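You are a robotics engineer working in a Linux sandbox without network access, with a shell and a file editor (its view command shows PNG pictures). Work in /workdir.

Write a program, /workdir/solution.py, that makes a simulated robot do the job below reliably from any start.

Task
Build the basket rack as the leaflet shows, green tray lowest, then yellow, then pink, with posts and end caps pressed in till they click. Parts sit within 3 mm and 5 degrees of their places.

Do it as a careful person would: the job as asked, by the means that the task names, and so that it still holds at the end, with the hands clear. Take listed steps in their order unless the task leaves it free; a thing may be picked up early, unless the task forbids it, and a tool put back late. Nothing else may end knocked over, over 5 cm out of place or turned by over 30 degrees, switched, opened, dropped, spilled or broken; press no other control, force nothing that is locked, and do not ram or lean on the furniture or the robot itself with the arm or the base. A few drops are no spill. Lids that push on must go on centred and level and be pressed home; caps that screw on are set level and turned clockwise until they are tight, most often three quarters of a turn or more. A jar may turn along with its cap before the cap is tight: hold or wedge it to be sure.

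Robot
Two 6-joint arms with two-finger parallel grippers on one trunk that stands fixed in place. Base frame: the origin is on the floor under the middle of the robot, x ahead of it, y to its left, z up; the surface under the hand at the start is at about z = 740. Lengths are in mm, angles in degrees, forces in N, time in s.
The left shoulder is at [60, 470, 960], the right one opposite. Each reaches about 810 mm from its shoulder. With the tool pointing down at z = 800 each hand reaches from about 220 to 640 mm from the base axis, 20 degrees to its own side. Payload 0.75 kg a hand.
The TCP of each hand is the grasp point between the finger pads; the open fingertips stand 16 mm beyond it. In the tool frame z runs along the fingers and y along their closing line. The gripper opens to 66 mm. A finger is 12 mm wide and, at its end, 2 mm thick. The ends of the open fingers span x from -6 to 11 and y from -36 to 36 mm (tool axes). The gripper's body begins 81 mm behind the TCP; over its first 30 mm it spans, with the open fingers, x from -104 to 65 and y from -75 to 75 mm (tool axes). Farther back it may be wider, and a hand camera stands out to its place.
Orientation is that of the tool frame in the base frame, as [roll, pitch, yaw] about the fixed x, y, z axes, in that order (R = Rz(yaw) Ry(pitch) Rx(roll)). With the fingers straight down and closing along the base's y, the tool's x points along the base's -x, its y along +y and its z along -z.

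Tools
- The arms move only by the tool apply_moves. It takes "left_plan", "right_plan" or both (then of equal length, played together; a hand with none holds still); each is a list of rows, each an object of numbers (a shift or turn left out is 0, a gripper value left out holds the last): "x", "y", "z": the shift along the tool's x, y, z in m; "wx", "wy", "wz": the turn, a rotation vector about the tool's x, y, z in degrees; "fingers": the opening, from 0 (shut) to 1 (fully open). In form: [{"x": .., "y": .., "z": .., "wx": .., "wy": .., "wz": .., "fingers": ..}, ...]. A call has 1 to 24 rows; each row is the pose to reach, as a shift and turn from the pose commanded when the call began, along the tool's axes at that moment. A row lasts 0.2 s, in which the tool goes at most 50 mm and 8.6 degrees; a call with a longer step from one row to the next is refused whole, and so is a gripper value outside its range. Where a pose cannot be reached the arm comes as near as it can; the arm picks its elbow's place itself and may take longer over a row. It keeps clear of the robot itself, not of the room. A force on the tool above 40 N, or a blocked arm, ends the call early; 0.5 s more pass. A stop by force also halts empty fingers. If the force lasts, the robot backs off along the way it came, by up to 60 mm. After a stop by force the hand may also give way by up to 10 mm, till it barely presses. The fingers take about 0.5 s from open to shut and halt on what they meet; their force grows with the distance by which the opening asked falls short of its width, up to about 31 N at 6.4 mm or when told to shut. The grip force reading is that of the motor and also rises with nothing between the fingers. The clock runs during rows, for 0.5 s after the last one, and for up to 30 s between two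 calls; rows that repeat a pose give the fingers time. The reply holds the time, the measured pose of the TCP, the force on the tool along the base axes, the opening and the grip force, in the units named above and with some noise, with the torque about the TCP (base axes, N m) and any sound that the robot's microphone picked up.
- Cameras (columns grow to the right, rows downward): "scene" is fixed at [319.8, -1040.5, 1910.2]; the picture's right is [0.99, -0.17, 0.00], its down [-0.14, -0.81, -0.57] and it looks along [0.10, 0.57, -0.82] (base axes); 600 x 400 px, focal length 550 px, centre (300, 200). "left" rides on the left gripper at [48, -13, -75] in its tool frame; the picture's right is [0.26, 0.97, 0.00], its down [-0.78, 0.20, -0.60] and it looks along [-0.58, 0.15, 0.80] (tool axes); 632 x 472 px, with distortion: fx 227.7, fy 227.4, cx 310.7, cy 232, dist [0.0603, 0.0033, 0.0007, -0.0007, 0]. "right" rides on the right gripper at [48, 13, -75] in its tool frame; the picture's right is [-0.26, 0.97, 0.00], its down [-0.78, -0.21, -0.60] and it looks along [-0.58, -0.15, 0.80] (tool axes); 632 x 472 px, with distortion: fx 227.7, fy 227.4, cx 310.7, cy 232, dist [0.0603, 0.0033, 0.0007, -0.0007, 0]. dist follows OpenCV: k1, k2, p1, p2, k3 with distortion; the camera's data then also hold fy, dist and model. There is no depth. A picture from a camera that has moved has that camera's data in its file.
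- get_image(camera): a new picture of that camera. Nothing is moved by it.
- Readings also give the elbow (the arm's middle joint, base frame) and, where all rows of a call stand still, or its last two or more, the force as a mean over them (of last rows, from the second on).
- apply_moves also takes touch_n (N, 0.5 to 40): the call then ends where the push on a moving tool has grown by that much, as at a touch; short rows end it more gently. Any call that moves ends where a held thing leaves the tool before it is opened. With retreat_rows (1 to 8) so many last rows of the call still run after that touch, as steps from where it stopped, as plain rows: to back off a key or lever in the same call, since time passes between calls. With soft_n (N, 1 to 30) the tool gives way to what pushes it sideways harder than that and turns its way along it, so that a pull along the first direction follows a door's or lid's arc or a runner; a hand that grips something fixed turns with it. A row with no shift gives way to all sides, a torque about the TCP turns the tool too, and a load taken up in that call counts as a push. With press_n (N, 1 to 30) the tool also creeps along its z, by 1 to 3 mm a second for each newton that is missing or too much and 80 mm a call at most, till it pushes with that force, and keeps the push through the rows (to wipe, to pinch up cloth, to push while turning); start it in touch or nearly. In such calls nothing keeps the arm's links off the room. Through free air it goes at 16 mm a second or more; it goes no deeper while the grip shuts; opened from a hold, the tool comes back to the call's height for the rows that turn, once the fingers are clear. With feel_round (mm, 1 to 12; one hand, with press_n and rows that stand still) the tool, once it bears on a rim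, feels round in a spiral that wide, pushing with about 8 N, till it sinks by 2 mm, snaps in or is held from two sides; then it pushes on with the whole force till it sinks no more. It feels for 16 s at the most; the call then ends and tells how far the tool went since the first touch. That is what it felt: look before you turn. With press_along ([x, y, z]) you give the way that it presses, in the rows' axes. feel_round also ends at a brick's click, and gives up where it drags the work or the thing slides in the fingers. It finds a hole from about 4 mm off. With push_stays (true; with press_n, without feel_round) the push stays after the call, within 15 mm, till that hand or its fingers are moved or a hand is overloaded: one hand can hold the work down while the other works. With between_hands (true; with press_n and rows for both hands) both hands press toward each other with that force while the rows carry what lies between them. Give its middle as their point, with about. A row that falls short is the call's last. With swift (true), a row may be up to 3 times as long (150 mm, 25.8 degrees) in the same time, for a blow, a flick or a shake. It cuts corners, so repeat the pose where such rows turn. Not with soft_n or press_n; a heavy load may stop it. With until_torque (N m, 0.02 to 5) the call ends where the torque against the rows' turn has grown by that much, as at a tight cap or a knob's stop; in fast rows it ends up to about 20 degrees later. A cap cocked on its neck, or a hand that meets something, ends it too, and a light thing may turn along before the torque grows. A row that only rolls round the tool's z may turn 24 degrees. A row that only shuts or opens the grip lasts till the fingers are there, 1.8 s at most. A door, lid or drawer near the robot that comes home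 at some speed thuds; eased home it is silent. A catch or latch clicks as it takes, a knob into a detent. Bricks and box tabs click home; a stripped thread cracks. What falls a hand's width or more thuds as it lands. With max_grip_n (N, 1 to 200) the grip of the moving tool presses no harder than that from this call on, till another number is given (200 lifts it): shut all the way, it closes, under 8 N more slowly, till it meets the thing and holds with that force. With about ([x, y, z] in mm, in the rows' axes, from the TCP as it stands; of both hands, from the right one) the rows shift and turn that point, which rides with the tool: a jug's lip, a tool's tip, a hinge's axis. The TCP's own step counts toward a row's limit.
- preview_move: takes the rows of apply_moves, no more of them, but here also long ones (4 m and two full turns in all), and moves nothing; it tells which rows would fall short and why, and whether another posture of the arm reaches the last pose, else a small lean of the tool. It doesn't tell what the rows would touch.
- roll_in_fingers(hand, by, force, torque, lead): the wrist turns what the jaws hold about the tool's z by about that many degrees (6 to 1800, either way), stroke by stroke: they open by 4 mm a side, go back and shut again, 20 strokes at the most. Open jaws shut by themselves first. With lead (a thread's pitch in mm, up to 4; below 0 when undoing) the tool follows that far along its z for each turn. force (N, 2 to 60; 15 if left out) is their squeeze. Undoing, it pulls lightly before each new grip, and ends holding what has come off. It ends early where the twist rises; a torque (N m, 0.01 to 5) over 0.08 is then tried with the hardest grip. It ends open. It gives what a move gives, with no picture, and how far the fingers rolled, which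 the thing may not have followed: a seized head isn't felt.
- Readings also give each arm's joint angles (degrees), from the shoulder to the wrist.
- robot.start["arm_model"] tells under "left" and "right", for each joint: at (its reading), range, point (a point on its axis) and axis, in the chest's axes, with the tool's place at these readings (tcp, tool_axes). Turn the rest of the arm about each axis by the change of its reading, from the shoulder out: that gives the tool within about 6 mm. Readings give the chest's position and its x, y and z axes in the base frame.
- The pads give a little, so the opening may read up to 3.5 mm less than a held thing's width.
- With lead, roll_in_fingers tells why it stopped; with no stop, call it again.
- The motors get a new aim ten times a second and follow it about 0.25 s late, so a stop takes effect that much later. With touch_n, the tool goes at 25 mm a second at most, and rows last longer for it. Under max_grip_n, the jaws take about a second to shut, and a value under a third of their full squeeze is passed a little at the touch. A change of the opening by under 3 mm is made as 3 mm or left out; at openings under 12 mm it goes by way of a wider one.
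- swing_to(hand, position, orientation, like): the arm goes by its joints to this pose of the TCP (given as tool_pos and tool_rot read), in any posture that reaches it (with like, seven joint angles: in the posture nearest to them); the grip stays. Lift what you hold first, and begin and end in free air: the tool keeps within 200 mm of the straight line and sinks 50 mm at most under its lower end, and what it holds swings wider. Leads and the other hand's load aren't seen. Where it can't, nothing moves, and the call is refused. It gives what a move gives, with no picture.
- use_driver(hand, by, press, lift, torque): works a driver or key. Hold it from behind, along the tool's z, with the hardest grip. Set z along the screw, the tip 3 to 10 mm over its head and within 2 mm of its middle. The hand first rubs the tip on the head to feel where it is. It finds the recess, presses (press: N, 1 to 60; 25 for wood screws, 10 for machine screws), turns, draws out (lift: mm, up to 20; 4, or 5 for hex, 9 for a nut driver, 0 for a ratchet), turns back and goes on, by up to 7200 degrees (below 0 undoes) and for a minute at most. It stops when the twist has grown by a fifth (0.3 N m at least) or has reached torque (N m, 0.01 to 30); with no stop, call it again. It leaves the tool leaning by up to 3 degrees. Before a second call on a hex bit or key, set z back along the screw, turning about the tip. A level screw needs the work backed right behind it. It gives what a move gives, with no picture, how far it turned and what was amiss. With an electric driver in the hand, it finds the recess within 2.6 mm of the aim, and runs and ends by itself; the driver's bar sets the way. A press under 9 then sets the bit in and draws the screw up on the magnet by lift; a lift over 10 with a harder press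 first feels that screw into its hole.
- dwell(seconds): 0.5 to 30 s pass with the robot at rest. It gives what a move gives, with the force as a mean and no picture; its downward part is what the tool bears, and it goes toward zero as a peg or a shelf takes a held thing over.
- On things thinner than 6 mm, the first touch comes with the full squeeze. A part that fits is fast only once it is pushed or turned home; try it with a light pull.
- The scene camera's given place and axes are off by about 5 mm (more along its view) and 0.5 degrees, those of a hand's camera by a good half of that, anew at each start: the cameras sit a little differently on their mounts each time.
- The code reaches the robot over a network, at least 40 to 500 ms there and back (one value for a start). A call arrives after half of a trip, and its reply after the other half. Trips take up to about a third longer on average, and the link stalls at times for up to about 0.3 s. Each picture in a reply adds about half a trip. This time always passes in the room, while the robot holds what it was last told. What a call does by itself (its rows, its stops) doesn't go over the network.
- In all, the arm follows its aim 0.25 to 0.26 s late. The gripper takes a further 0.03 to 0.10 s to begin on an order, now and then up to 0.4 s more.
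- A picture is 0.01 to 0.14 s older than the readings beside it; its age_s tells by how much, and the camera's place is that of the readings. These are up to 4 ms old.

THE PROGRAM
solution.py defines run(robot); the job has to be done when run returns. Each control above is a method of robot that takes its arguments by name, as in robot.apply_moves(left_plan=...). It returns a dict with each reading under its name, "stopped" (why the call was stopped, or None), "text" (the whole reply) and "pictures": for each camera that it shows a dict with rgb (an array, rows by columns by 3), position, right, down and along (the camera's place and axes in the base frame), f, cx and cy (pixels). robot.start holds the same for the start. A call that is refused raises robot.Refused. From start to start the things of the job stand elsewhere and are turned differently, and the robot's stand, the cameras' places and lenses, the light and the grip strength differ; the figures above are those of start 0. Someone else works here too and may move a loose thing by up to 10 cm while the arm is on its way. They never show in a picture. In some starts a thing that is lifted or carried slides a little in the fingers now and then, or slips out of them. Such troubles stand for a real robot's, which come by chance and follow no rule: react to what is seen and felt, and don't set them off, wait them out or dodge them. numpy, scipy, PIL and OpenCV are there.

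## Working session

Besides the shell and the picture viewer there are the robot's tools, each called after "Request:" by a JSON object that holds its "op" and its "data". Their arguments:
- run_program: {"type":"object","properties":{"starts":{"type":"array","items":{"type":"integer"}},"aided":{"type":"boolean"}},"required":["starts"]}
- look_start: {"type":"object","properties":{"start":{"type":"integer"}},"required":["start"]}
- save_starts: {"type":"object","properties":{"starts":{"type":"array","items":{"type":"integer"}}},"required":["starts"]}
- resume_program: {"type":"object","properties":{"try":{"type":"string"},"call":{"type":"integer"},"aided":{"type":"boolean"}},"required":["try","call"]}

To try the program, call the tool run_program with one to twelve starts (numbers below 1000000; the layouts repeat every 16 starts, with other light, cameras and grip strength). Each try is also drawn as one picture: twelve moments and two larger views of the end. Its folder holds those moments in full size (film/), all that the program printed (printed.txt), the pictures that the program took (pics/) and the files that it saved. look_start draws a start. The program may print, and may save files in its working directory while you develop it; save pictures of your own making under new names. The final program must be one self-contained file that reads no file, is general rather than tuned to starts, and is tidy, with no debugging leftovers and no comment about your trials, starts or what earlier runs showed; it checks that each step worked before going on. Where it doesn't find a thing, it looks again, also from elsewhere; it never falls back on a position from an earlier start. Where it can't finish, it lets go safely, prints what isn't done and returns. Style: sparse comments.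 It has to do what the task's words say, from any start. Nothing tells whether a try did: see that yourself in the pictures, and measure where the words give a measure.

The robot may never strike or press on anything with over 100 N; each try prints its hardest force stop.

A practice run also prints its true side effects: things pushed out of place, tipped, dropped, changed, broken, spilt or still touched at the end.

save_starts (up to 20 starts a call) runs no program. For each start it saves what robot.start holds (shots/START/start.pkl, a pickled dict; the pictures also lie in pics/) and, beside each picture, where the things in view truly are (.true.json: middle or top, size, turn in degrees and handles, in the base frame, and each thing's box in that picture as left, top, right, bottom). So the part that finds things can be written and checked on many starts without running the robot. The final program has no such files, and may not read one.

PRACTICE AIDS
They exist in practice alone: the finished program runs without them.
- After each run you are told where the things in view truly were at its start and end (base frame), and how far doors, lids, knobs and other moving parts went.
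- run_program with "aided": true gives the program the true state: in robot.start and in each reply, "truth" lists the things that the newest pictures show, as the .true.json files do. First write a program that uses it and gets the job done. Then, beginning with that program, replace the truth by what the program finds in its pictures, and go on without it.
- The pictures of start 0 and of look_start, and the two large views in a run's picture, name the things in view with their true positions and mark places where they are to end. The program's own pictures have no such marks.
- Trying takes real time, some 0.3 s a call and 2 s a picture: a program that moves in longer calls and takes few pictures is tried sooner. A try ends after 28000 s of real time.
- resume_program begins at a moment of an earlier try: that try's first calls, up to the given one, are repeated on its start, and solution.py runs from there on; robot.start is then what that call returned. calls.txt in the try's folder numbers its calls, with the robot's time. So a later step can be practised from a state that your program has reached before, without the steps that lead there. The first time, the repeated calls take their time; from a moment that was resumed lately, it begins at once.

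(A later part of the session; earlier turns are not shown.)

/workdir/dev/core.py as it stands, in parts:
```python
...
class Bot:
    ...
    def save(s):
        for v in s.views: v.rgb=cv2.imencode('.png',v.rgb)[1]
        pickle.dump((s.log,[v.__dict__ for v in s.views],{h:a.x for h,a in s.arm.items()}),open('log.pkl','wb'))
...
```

View /workdir/v/a.png

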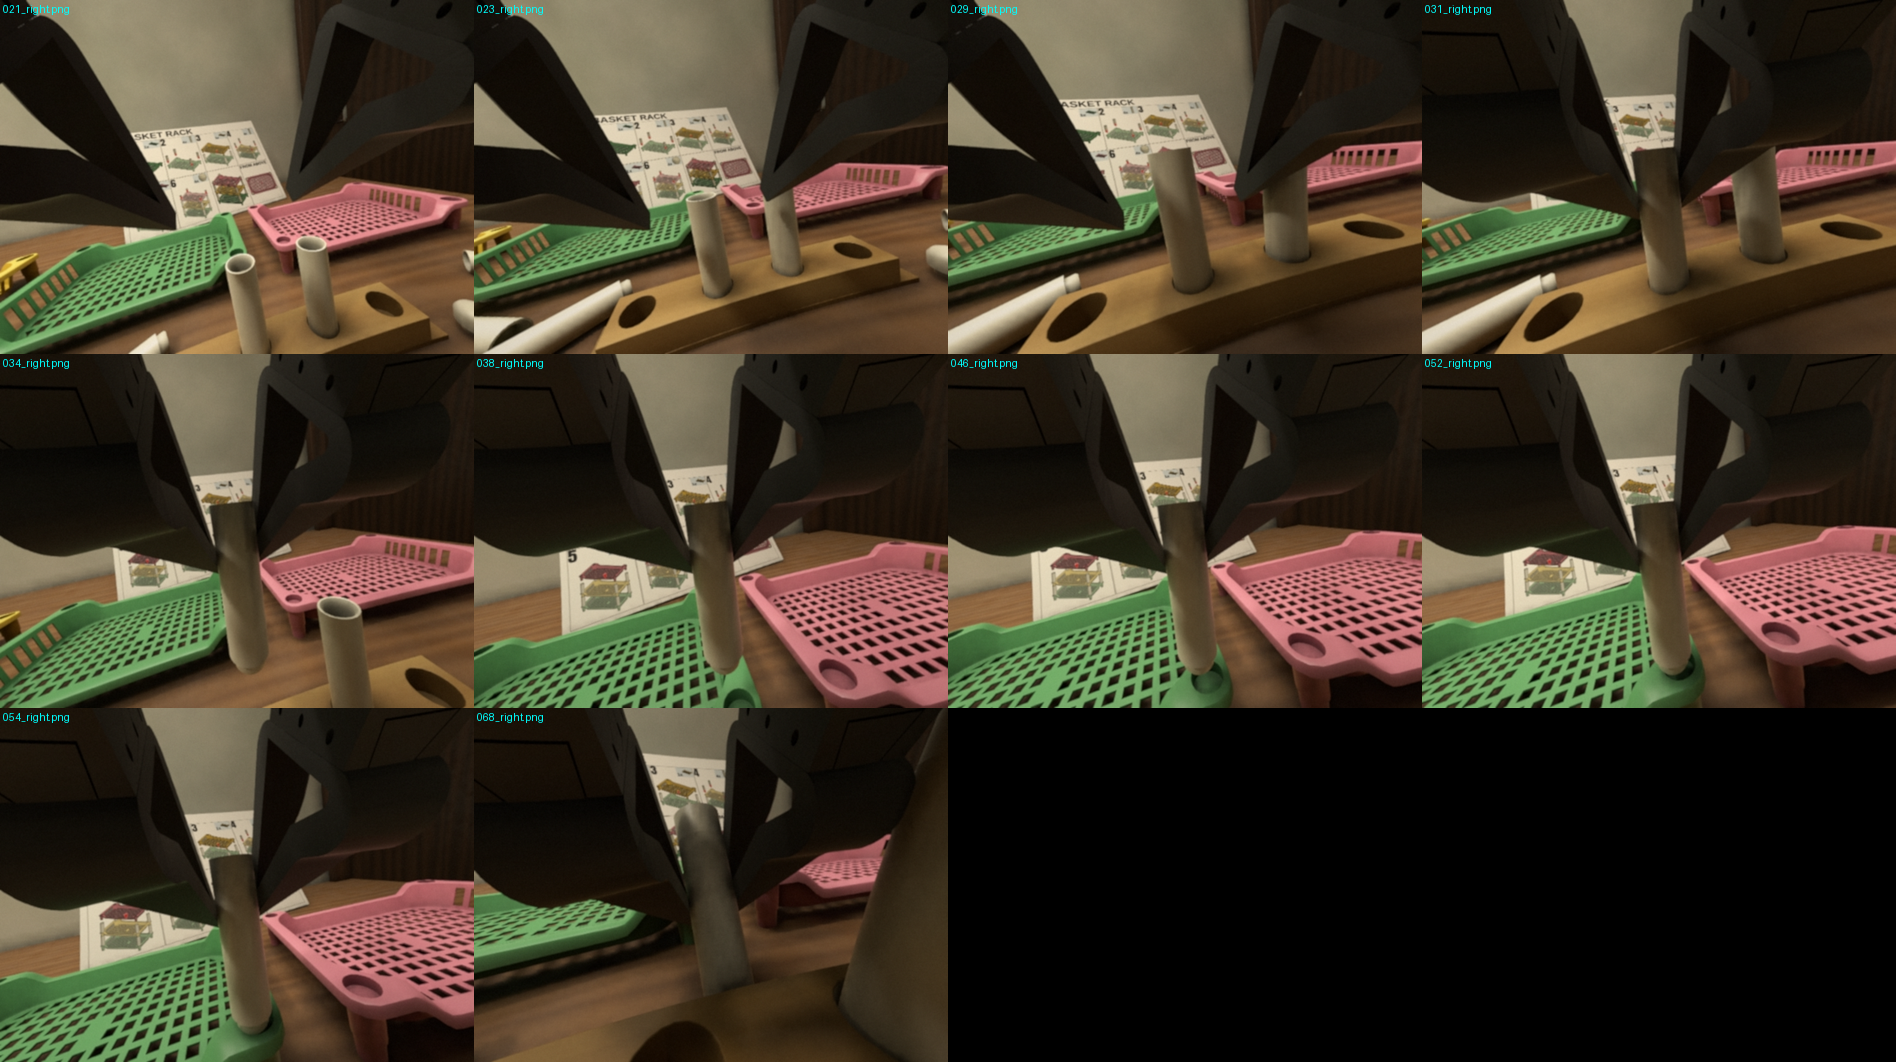

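```bash
cd /workdir; python3 - <<'EOF'
import sys; sys.path.insert(0,'dev')
from PIL import Image
def c(f,box,k): 
    im=Image.open(f).rotate(180).crop(box); return im.resize((im.width*k,im.height*k),Image.BICUBIC)
ims=[c('runs/003_start0/pics/052_right.png',(230,195,350,335),5),c('runs/002_start0/pics/028_right.png',(180,170,420,320),4),c('runs/006_start0/pics/046_right.png',(270,340,410,472),5),c('runs/006_start0/pics/054_right.png',(270,340,410,472),5),c('runs/003_start0/pics/049_right.png',(270,200,420,330),4)]
M=Image.new('RGB',(2000,1370))
M.paste(ims[0],(0,0));M.paste(ims[1],(600,0));M.paste(ims[2],(0,700));M.paste(ims[3],(700,700));M.paste(ims[4],(1400,700));M.save('v/a.png')
EOF
```

```text
(no output)
```

View /workdir/v/a.png

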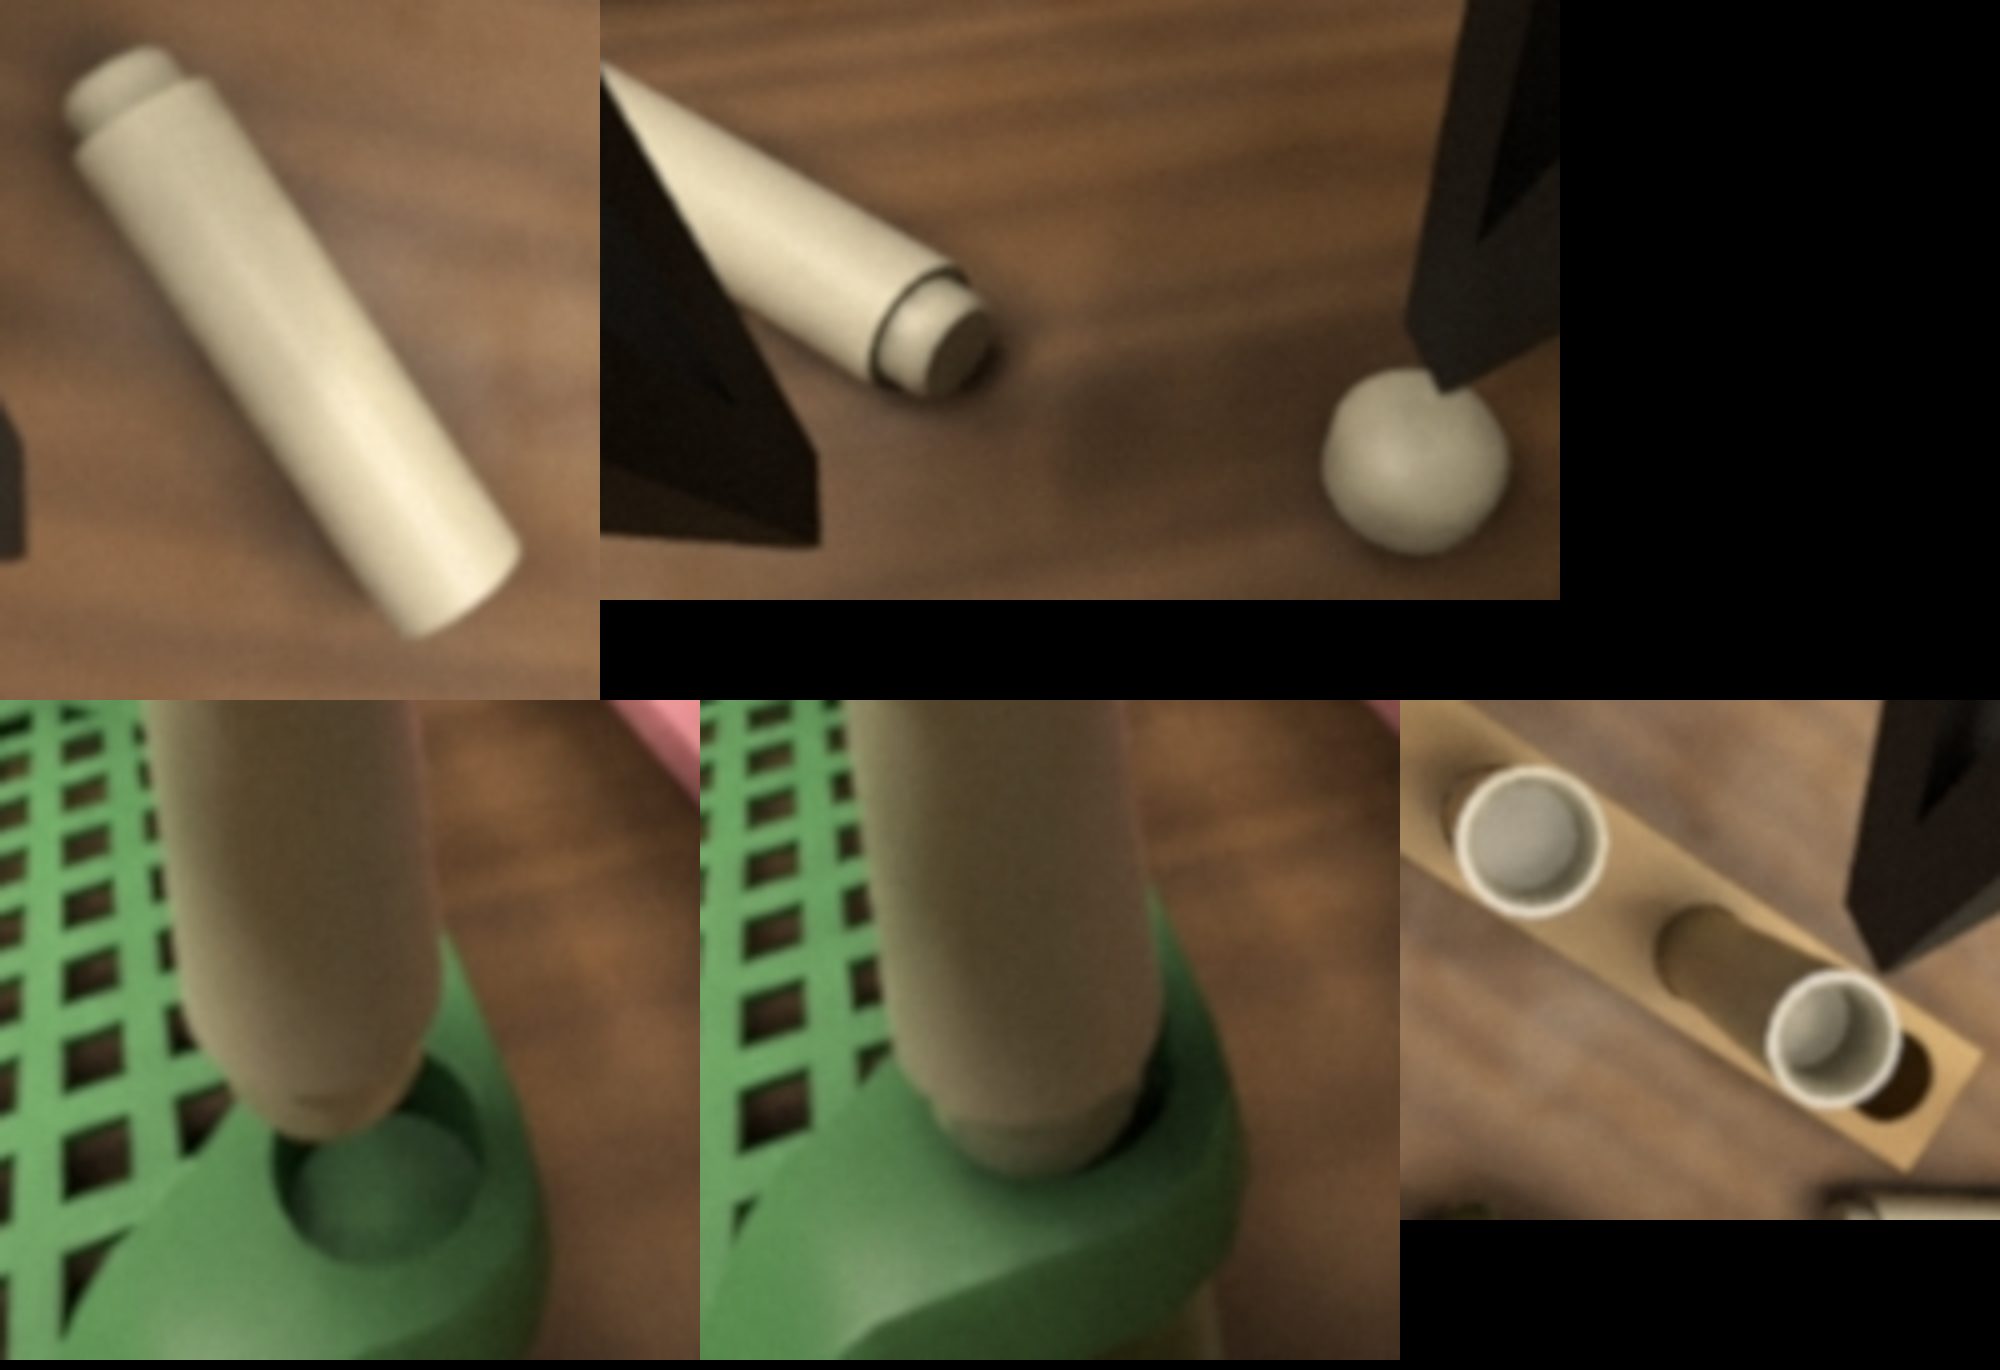

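```bash
cd /workdir; ls; wc -l dev/*.py
```

```text
dev
pics
runs
shots
solution.py
start0
v
    3 dev/all.py
   12 dev/base.py
   20 dev/caldata.py
  101 dev/core.py
   11 dev/e1.py
   15 dev/e2.py
   12 dev/e3.py
   18 dev/e4.py
   38 dev/e5.py
   87 dev/grid.py
   34 dev/kin.py
   52 dev/lib0.py
   17 dev/mont.py
   22 dev/vis.py
  442 total
```

```bash
cd /workdir; cat dev/base.py dev/kin.py dev/vis.py dev/grid.py
```

```text
import numpy as np, cv2, pickle, time
from scipy.spatial.transform import Rotation as Rot

def rpy(a): return Rot.from_euler('xyz', a, degrees=True).as_matrix()
def to_rpy(R): return Rot.from_matrix(R).as_euler('xyz', degrees=True)
def rv(v): return Rot.from_rotvec(np.asarray(v,float), degrees=True).as_matrix()
def to_rv(R): return Rot.from_matrix(R).as_rotvec(degrees=True)
def unit(v): v=np.asarray(v,float); return v/np.linalg.norm(v)
DOWN=np.diag([-1.,1,-1])
def toolR(az, lean=0, roll=0):
    return rv([0,0,az])@rv([0,-lean,0])@DOWN@rv([0,0,roll])


SH={'left':np.array([60.,470,960]),'right':np.array([60.,-470,960])}
SG={'left':np.array([-1.,1,1,-1,1,-1]),'right':np.ones(6)}
L1,A1,L2,L3=np.hypot(300,60),np.degrees(np.arctan2(60,300)),300.,200.
LO=np.array([-175,-104,2,-175,-105,-175.]); HI=np.array([175,70,178,175,126,175.])
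def Rz(a):
    c,s=np.cos(np.radians(a)),np.sin(np.radians(a)); return np.array([[c,-s,0],[s,c,0],[0,0,1]])
def Ry(a):
    c,s=np.cos(np.radians(a)),np.sin(np.radians(a)); return np.array([[c,0,s],[0,1,0],[-s,0,c]])
def joints(r,h):
    q=np.array(r[h+'_joint angles'],float)[[0,1,3,4,5,6]]; return q*SG[h]
def fk(h,q):
    A=Rz(q[0]); e=SH[h]+A@Ry(q[1]+A1)[:,2]*L1; B=A@Ry(q[1]+q[2]); w=e+B[:,2]*L2
    R=B@Rz(q[3])@Ry(q[4])@Rz(q[5]); return w+R[:,2]*L3,R
def ik(h,p,R,near=None):
    w=np.asarray(p,float)-R[:,2]*L3-SH[h]; d=np.linalg.norm(w)
    if d>L1+L2-1e-6: return None
    a=np.degrees(np.arctan2(w[1],w[0])); th=np.degrees(np.arctan2(np.hypot(w[0],w[1]),w[2]))
    al=np.degrees(np.arccos((L1**2+d*d-L2**2)/(2*L1*d))); be=np.degrees(np.arccos((L2**2+d*d-L1**2)/(2*L2*d)))
    s=th-al-A1; e=th+be-s
    M=(Rz(a)@Ry(s+e)).T@R
    p5=np.degrees(np.arccos(np.clip(M[2,2],-1,1))); r4=np.degrees(np.arctan2(M[1,2],M[0,2])); r6=np.degrees(np.arctan2(M[2,1],-M[2,0]))
    wrap=lambda x:(x+180)%360-180
    S=[np.array([a,s,e,r4,p5,r6]),np.array([a,s,e,wrap(r4+180),-p5,wrap(r6+180)])]
    if near is None: return S[0]
    return min(S,key=lambda q:np.abs(q-near).sum())
def like(h,q):
    q=q*SG[h]; return [float(x) for x in [q[0],q[1],0,q[2],q[3],q[4],q[5]]]
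CAMP={'left':np.array([48.,-13,-75]),'right':np.array([48.,13,-75])}
def cam_of(p): return np.array(p['position'],float),np.column_stack([p['right'],p['down'],p['along']])
def jac(h,q):
    A=Rz(q[0]); e=SH[h]+A@Ry(q[1]+A1)[:,2]*L1; B=A@Ry(q[1]+q[2]); w=e+B[:,2]*L2; C=B@Rz(q[3]); R=C@Ry(q[4])@Rz(q[5]); p=w+R[:,2]*L3
    ax=np.array([[0,0,1.],A[:,1],A[:,1],B[:,2],C[:,1],R[:,2]]); o=np.array([SH[h],SH[h],e,w,w,w])
    return np.vstack([np.cross(ax,p-o).T/1000,ax.T])

class View:
    def __init__(s,pic):
        s.rgb=np.asarray(pic['rgb']); s.h,s.w=s.rgb.shape[:2]
        s.K=np.array([[pic['f'],0,pic['cx']],[0,pic.get('fy',pic['f']),pic['cy']],[0,0,1.]])
        s.dist=np.array(pic.get('dist',np.zeros(5)),float)
        s.p,R=cam_of(pic); u,_,v=np.linalg.svd(R); s.R=u@v
    def rays(s,px):
        n=cv2.undistortPointsIter(np.asarray(px,float).reshape(-1,1,2)+OFF,s.K,s.dist,None,None,(3,30,1e-9)).reshape(-1,2)
        return np.column_stack([n,np.ones(len(n))])
    def pix(s,c):
        c=np.asarray(c,float); z=np.maximum(c[...,2],1e-3); x=np.clip(c[...,0]/z,-3,3); y=np.clip(c[...,1]/z,-3,3); r=x*x+y*y
        k1,k2,p1,p2,k3=s.dist; g=1+r*(k1+r*(k2+r*k3))
        return np.stack([s.K[0,0]*(x*g+2*p1*x*y+p2*(r+2*x*x))+s.K[0,2]-OFF, s.K[1,1]*(y*g+p1*(r+2*y*y)+2*p2*x*y)+s.K[1,2]-OFF],-1)
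    def proj(s,P): return s.pix((np.asarray(P,float)-s.p)@s.R)
    def onplane(s,px,z):
        d=s.rays(px)@s.R.T; return s.p+d*((z-s.p[2])/d[:,2])[:,None]
OFF=0.5
def rect(v,x0,x1,y0,y1,z,k=4,pose=None):
    X,Y=np.meshgrid(np.arange(x0,x1,1/k),np.arange(y1,y0,-1/k)); P=np.stack([X,Y,0*X+z],-1)
    u=(v.proj(P) if pose is None else v.pix(P@pose[1].T+pose[0])).astype(np.float32)
    return cv2.remap(v.rgb,u[...,0],u[...,1],cv2.INTER_CUBIC)

from scipy.spatial import cKDTree
from scipy.optimize import least_squares
from scipy import ndimage as ndi
PITCH=np.array([13.9,13.23]); GRID_Z=9.0
CHAN={'green':np.array([-.5,1,0]),'yellow':np.array([.5,.5,-1]),'pink':np.array([1,-1,1.])}
def cell_kind(i,j):
    a,b=np.abs(i),np.abs(j+.5)
    k=np.where((a<=8)&(b<5)&~((a==0)&(b<1))&(a+b<12),2,0)
    return np.where((k==2)&(a+b>11),1,k)
def cell_xyz(ij): return np.column_stack([ij[:,0]*PITCH[0],(ij[:,1]+.5)*PITCH[1],np.full(len(ij),GRID_Z)])
def grid_blobs(v,colour,p,R,k=2.0,half=(170,120)):
    U,V=np.meshgrid(np.arange(-half[0],half[0],1/k),np.arange(-half[1],half[1],1/k))
    c=(np.stack([U,V,0*U+GRID_Z],-1)@R.T+p-v.p)@v.R
    px=v.pix(c).astype(np.float32)
    ch=v.rgb.astype(np.float32)@CHAN[colour].astype(np.float32)
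    a=cv2.remap(ch,px[...,0],px[...,1],cv2.INTER_CUBIC,borderValue=0); a[c[...,2]<10]=0
    a=cv2.GaussianBlur(a,(0,0),.5*k)
    n=int(11*k)|1
    top=cv2.morphologyEx(a,cv2.MORPH_CLOSE,np.ones((n,n),np.uint8))
    d=(top-a)/np.maximum(top,25)
    peak=cv2.dilate(d,np.ones((n,n),np.uint8))
    m=(d>.5*peak)&(peak>.2)&(top>25)
    cnt,lab,st,cen=cv2.connectedComponentsWithStats(m.astype(np.uint8),connectivity=4)
    w=np.clip(d/np.maximum(peak,.01)-.35,0,.4); lab2=cv2.dilate(lab.astype(np.float32),np.ones((3,3),np.uint8)).astype(int)
    W=np.bincount(lab2.ravel(),w.ravel(),cnt)+1e-9
    u=np.bincount(lab2.ravel(),(w*U).ravel(),cnt)/W; vv=np.bincount(lab2.ravel(),(w*V).ravel(),cnt)/W
    ar=st[:,4]/k/k; ok=(ar>14)&(ar<90)&(st[:,2]<12.5*k)&(st[:,3]<12.5*k)&(st[:,4]>.5*st[:,2]*st[:,3]); ok[0]=False
    uv=np.column_stack([u,vv])[ok]
    rays=(np.column_stack([uv,np.full(len(uv),GRID_Z)])@R.T+p-v.p)@v.R
    return uv,rays/rays[:,2:],ar[ok],(a,top,d,m)
def lattice(uv):
    tree=cKDTree(uv); pr=tree.query_pairs(18,output_type='ndarray'); d=uv[pr[:,1]]-uv[pr[:,0]]
    d=d[np.hypot(*d.T)>10]
    if len(d)<12: return None
    ang=np.angle(np.exp(4j*np.arctan2(d[:,1],d[:,0])).sum())/4; L=np.median(np.hypot(*d.T))
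    B=np.array([[np.cos(ang),np.sin(ang)],[-np.sin(ang),np.cos(ang)]])*L
    best={}; seen=set()
    for s in range(len(uv)):
        if s in seen: continue
        cells={(0,0):s}; used={s}; todo=[((0,0),B)]
        while todo:
            c,b=todo.pop(0)
            for ax,sg in ((0,1),(0,-1),(1,1),(1,-1)):
                nc=(c[0]+sg*(ax==0),c[1]+sg*(ax==1))
                if nc in cells: continue
                e,t=tree.query(uv[cells[c]]+sg*b[ax])
                if e<2.6 and t not in used:
                    nb=b.copy(); nb[ax]=.6*b[ax]+.4*sg*(uv[t]-uv[cells[c]]); cells[nc]=t; used.add(t); todo.append((nc,nb))
        seen|=used
        if len(cells)>len(best): best=cells
    if len(best)<12: return None
    return np.array(list(best.keys())),np.array(list(best.values()))
def fit_pose(v,X,rays,p,R,it=8):
    Rc,pc=v.R.T@R,v.R.T@(p-v.p)
    for n in range(it):
        Y=X@Rc.T; c=Y+pc; z=c[:,2:]; e=(rays[:,:2]-c[:,:2]/z)
        Jp=np.zeros((len(X),2,3)); Jp[:,0,0]=Jp[:,1,1]=1/z[:,0]; Jp[:,:,2]=-c[:,:2]/z**2
        J=np.concatenate([Jp,np.cross(Y[:,None,:],Jp)],2)
        r=np.hypot(*e.T)*z[:,0]; w=z[:,0]/np.sqrt(1+(r/max(.3,2*np.median(r)))**4)
        Jw=(J*w[:,None,None]).reshape(-1,6); x=np.linalg.lstsq(Jw,(e*w[:,None]).ravel(),rcond=None)[0]
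        pc=pc+x[:3]; Rc=Rot.from_rotvec(x[3:]).as_matrix()@Rc
    return v.R@pc+v.p,v.R@Rc,r
def find_grid(v,colour,p,R):
    p0=p
    uv,rays,ar,_=grid_blobs(v,colour,p,R)
    lat=lattice(uv) if len(uv)>=12 else None
    if lat is None: return None
    ij,idx=lat; ij=ij+np.round(np.mean(uv[idx]/PITCH-[0,.5]-ij,0)).astype(int)
    p,R,r=fit_pose(v,cell_xyz(ij),rays[idx],p,R)
    uv,rays,ar,(a,top,d,m)=grid_blobs(v,colour,p,R)
    ij=np.round(uv/PITCH-[0,.5]).astype(int); ok=np.hypot(*(uv-cell_xyz(ij)[:,:2]).T)<1.5
    ij,rays,ar=ij[ok],rays[ok],ar[ok]
    if len(ij)<12: return None
    I,J=[g.ravel() for g in np.meshgrid(np.arange(-11,12),np.arange(-8,8))]
    c=np.round((cell_xyz(np.column_stack([I,J]))[:,:2]+[170,120])*2).astype(int)
    solid=(d[c[:,1],c[:,0]]<.1)&(a[c[:,1],c[:,0]]>.55*np.median(top[m]))
    sc=[]
    for di in range(-4,5):
        for dj in range(-4,5):
            s=-3*(cell_kind(ij[:,0]+di,ij[:,1]+dj)==0).sum()-(cell_kind(I[solid]+di,J[solid]+dj)==2).sum()
            sc.append((s,di,dj))
    sc.sort(reverse=True); _,di,dj=sc[0]
    ij=ij+[di,dj]; p=p-R@np.array([di*PITCH[0],dj*PITCH[1],0])
    ok=(cell_kind(*ij.T)==2)
    p,R,r=fit_pose(v,cell_xyz(ij[ok]),rays[ok],p,R)
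    return dict(p=p,R=R,n=int(ok.sum()),res=float(np.median(r)),margin=sc[0][0]-sc[1][0],score=sc[0][0],ij=ij[ok],rays=rays[ok],r=r,area=np.median(ar))
```

```bash
cd /workdir; cat dev/core.py dev/e5.py dev/mont.py
```

```text
MOUNT={'right':(np.array([48.,13,-74]),rv([-25.68,-33.37,100.8])),'left':(np.array([48.2,-12.8,-74.6]),rv([-31.16,-23.98,72.47]))}
PRIOR=np.array([1.5,.7,.7,3,3,2, 2.5,2.5,2.5, .3,.3,.3, 6,6,3, .3,.3, 1.5,1, .1,.1])
def grav(q):
    s,c=np.sin(np.radians([q[1]+A1,q[1]+q[2],q[3],q[4]])),np.cos(np.radians([q[1]+A1,q[1]+q[2],q[3],q[4]]))
    t=.63*(s[1]*c[3]+c[1]*c[2]*s[3]); e=3.76*s[1]+t
    return np.array([0,6.47*s[0]+e,e,-.63*s[1]*s[2]*s[3],.63*(s[1]*c[2]*c[3]+c[1]*s[3]),0])
def fkx(h,q,x):
    g=grav(q); q=q+x[:6]; q[1:3]+=x[19:21]*(g[1:3]-[8,3.5])
    A=rv([x[15],x[16],0])@Rz(q[0]); e=SH[h]+x[12:15]+A@Ry(q[1]+A1)[:,2]*(L1+x[17]); B=A@Ry(q[1]+q[2]); w=e+B[:,2]*(L2+x[18])
    R=B@Rz(q[3])@Ry(q[4])@Rz(q[5]); return w+R[:,2]*L3,R
def solve_near(f,J,p,R,q,n=6):
    q=q.copy()
    for _ in range(n):
        p1,R1=f(q); e=np.r_[np.degrees((p-p1)/1000),.2*to_rv(R@R1.T)]; A=J(q)*np.array([1,1,1,.2,.2,.2])[:,None]
        q+=np.linalg.solve(A.T@A+1e-5*np.eye(6),A.T@e)
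    return q
class Arm:
    def __init__(s,bot,h):
        s.b=bot; s.h=h; s.x=np.zeros(len(PRIOR)); s.bias=np.zeros(6); s.qc=s.q.copy(); s.qc-=s.sag(s.qc)[0]; s.open=1.0
    @property
    def q(s):
        r=s.b.last; h=s.h; q=joints(r,h)
        return q
    def read(s): return np.array(s.b.last[s.h+'_tool_pos'],float),rpy(s.b.last[s.h+'_tool_rot'])
    def correct(s,p,R,q,x=None):
        p0,R0=fk(s.h,q); p1,R1=fkx(s.h,q,s.x if x is None else x); return p+p1-p0,R1@R0.T@R
    def pose(s): return s.correct(*s.read(),s.q)
    def camera(s,shot,x=None):
        x=s.x if x is None else x; CP,CR=MOUNT[s.h]; Rt=shot.R0@CR.T
        p,R=s.correct(shot.p0-Rt@CP,Rt,shot.q,x); return p+R@(CP+x[6:9]),R@rv(x[9:12])@CR
    def look(s):
        v=View(s.b.call('get_image',camera=s.h)['pictures'][s.h]); v.p0,v.R0,v.q,v.h_=v.p,v.R,s.q,s.h
        v.p,v.R=s.camera(v); v.tool=s.pose(); s.b.views.append(v); return v
    def sag(s,q):
        g=grav(q); return g*[0,.16,.135,.8,.6,0]+s.bias,np.array([.26,.087*abs(g[1])+.02,.42,.17,.12,.24])
    def joints_for(s,p,R,near):
        q=ik(s.h,p,R,near)
        if q is None: q=near
        return solve_near(lambda q:fkx(s.h,q,s.x),lambda q:jac(s.h,q),p,R,q)
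    def send(s,qs,fingers=None,**kw):
        h=s.h
        for k in range(0,len(qs),24):
            p0,R0=fk(h,s.qc); rows=[]
            for q in qs[k:k+24]:
                p,R=fk(h,q); row=dict(zip(('x','y','z','wx','wy','wz'),map(float,np.r_[R0.T@(p-p0)/1000,to_rv(R0.T@R)])))
                if fingers is not None: row['fingers']=float(fingers)
                rows.append(row)
            r=s.b.call('apply_moves',**{h+'_plan':rows},**kw); s.qc=q.copy()
            if r['stopped'] or 'reach' in r['text']: print('!!',r['stopped'],[l for l in r['text'].split('\n') if 'reach' in l]); break
        return r
    def swing(s,q):
        qc=q-s.sag(q)[0]; p,R=fk(s.h,qc)
        r=s.b.call('swing_to',hand=s.h,position=p.tolist(),orientation=to_rpy(R).tolist(),like=like(s.h,qc)); s.qc=qc; return r
    def line(s,p,R=None,step=15,hold=1,fingers=None,**kw):
        p0,R0=s.pose(); R=R0 if R is None else R; p=np.asarray(p,float); w=to_rv(R0.T@R)
        n=int(max(1,np.ceil(np.linalg.norm(p-p0)/step),np.ceil(np.linalg.norm(w)/min(5,step/3))))
        q0=s.q; f0=fkx(s.h,q0,s.x); dp=f0[0]-p0; dR=f0[1]@R0.T
        lag=q0-s.qc; qs=[]; q=q0; ref=q0.copy()
        for i in range(1,n+1):
            q=solve_near(lambda q:fkx(s.h,q,s.x),lambda q:jac(s.h,q),p0+(p-p0)*i/n+dp,dR@R0@rv(w*i/n),q,4)
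            c,wd=s.sag(q); d=q-ref; lag=lag+c-s.sag(ref)[0]
            t=np.clip(np.abs(d)/.12,0,1); edge=np.where(d>0,np.minimum(lag,c-wd*.85),np.maximum(lag,c+wd*.85))
            lag=lag+t*(edge-lag); qs.append(q-lag); ref=q
        return s.send(qs+[qs[-1]]*hold,fingers,**kw)
    def servo(s,p,R,tol=.7,n=5,step=15,verbose=False):
        for i in range(n):
            s.line(p,R,step); p1,R1=s.pose(); e=p1-p; w=to_rv(R1@R.T)
            if verbose: print('   servo',i,e.round(1),w.round(1))
            if np.linalg.norm(e)<tol and np.linalg.norm(w)<tol: break
        return e
    def grip(s,f,n=4,**kw):
        return s.send([s.qc]*n,f,**kw)
    def force(s): return np.array(s.b.last[s.h+'_force'])
    def width(s): return s.b.last[s.h+'_gripper_width']
class Bot:
    def __init__(s,robot):
        s.r=robot; s.last=robot.start; s.log=[]; s.views=[]; s.obs=[]; s.trays=[]
        s.arm={h:Arm(s,h) for h in ('left','right')}
    def call(s,name,**kw):
        r=getattr(s.r,name)(**kw)
        if 'left_tool_pos' in r:
            s.last=r
            for l in r['text'].split('\n'):
                if 'click' in l or 'sound' in l or 'thud' in l or 'heard' in l: print('  SOUND',r['time_s'],l)
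        if 'truth' in r: s.truth=r['truth']
        s.log.append((name,kw,{k:v for k,v in r.items() if k!='pictures'})); return r
    def save(s):
        for v in s.views: v.rgb=cv2.imencode('.png',v.rgb)[1]
        pickle.dump((s.log,[v.__dict__ for v in s.views],{h:a.x for h,a in s.arm.items()}),open('log.pkl','wb'))
    def calibrate(s):
        n=len(PRIOR); hs=('left','right')
        def res(x):
            E=[]
            for v,k,pc,Rc in s.obs:
                i=hs.index(v.h_); p,R=s.arm[v.h_].camera(v,x[i*n:i*n+n]); t=x[2*n+3*k:2*n+3*k+3]; T=Rz(t[2])
                E.append(np.r_[p-T@pc-[t[0],t[1],740],4*to_rv(R@(T@Rc).T)])
            return np.r_[np.ravel(E),.3*x[:2*n]/np.r_[PRIOR,PRIOR]]
        so=least_squares(res,np.r_[s.arm['left'].x,s.arm['right'].x,np.ravel(s.trays)],loss='soft_l1',f_scale=.7)
        s.arm['left'].x,s.arm['right'].x=so.x[:n],so.x[n:2*n]; s.trays=list(so.x[2*n:].reshape(-1,3))
        print('cal rms',so.fun[:-2*n].reshape(-1,6).std(0),np.round(s.trays,1))
def quickcal(b,h,cols,trays,P):
    a=b.arm[h]
    for p,R in P:
        p=np.array(p,float)
        if h=='left': M=np.diag([1.,-1,1]); p=M@p; R=M@R@M
        a.swing(ik(h,p,R)); v=a.look()
        for k,col in enumerate(cols):
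            t=b.trays[k]; g=find_grid(v,col,np.array([t[0],t[1],740.]),Rz(t[2]))
            if g and g['n']>60 and g['margin']>5: b.obs.append((v,k,g['R'].T@(v.p-g['p']),g['R'].T@v.R))
CAL=[([470,-250,900],toolR(25,0)),([450,-200,930],toolR(60,-15)),([500,-300,880],toolR(-30,-5)),([560,-200,930],toolR(30,25)),
     ([540,-280,900],toolR(90,35)),([520,-120,900],toolR(-10,35)),([580,-200,900],toolR(45,40,150))]
def run(robot):
    np.set_printoptions(precision=1,suppress=True,linewidth=170)
    b=Bot(robot); a=b.arm['right']; l=b.arm['left']
    b.trays=[np.array([572,-160,-90.]),np.array([585,183,-81.]),np.array([572,-475,-90.])]
    l.swing(ik('left',[300,400,1020],toolR(0,10)))
    quickcal(b,'right',['green','yellow','pink'],b.trays,CAL)
    b.calibrate(); print(a.x)
    t=b.trays[0]; off=np.r_[t[:2]-[572,-160],0]
    R=toolR(0,45); P=np.array([412,-283,812.])+off
    a.swing(a.joints_for(P+[-30,0,80],R,ik('right',P,R))); a.look()
    a.servo(P+[-30,0,30],R,verbose=True); a.look()
    a.servo(P,R,verbose=True); a.look()
    r=a.grip(0); print(r['text']); a.look()
    a.line(P+[0,0,70],R); a.look()
    H=np.array([t[0],t[1],740])+Rz(t[2])@[126.2,-73.9,44]; print(H)
    g=812-744
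    for dz in (30,12,4):
        a.servo(H+[0,0,g+dz],R,verbose=True); a.look()
    a.line(H+[0,0,g-8],R,step=4); print(a.pose()[0]-H-[0,0,g],a.force()); a.look()
    q0=a.qc.copy(); J=jac('right',a.q); K=np.array([100,100,100,60,60,30.])
    for F in range(3,34,3):
        dq=np.degrees(J.T@[0,0,-F,0,0,0]/K)
        r=a.send([q0+dq]*2); print(F,a.pose()[0]-H-[0,0,g],a.force(),r['right_torque'],a.q-a.qc,a.width())
    a.look()
    a.send([q0+dq*.5,q0,q0]); print(a.pose()[0]-H-[0,0,g],a.force())
    a.grip(1); a.line(a.pose()[0]+[-40,0,40],R); a.look()
    b.save()
import sys
from PIL import Image, ImageDraw
def mont(files,out,cols=3,scale=1.0,rot=True,crop=None):
    ims=[]
    for f in files:
        im=Image.open(f).convert('RGB') if isinstance(f,str) else Image.fromarray(f)
        if crop: im=im.crop(crop)
        if rot and (not isinstance(f,str) or 'scene' not in f): im=im.rotate(180)
        im=im.resize((int(im.width*scale),int(im.height*scale)),Image.LANCZOS)
        if isinstance(f,str): ImageDraw.Draw(im).text((3,3),f.split('/')[-1],fill=(0,255,255))
        ims.append(im)
    w=max(i.width for i in ims);h=max(i.height for i in ims)
    M=Image.new('RGB',(w*cols,h*((len(ims)+cols-1)//cols)))
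    for k,im in enumerate(ims): M.paste(im,((k%cols)*w,(k//cols)*h))
    M.save(out)
if __name__=='__main__':
    mont(sys.argv[4:],sys.argv[1],int(sys.argv[2]),float(sys.argv[3]))
```

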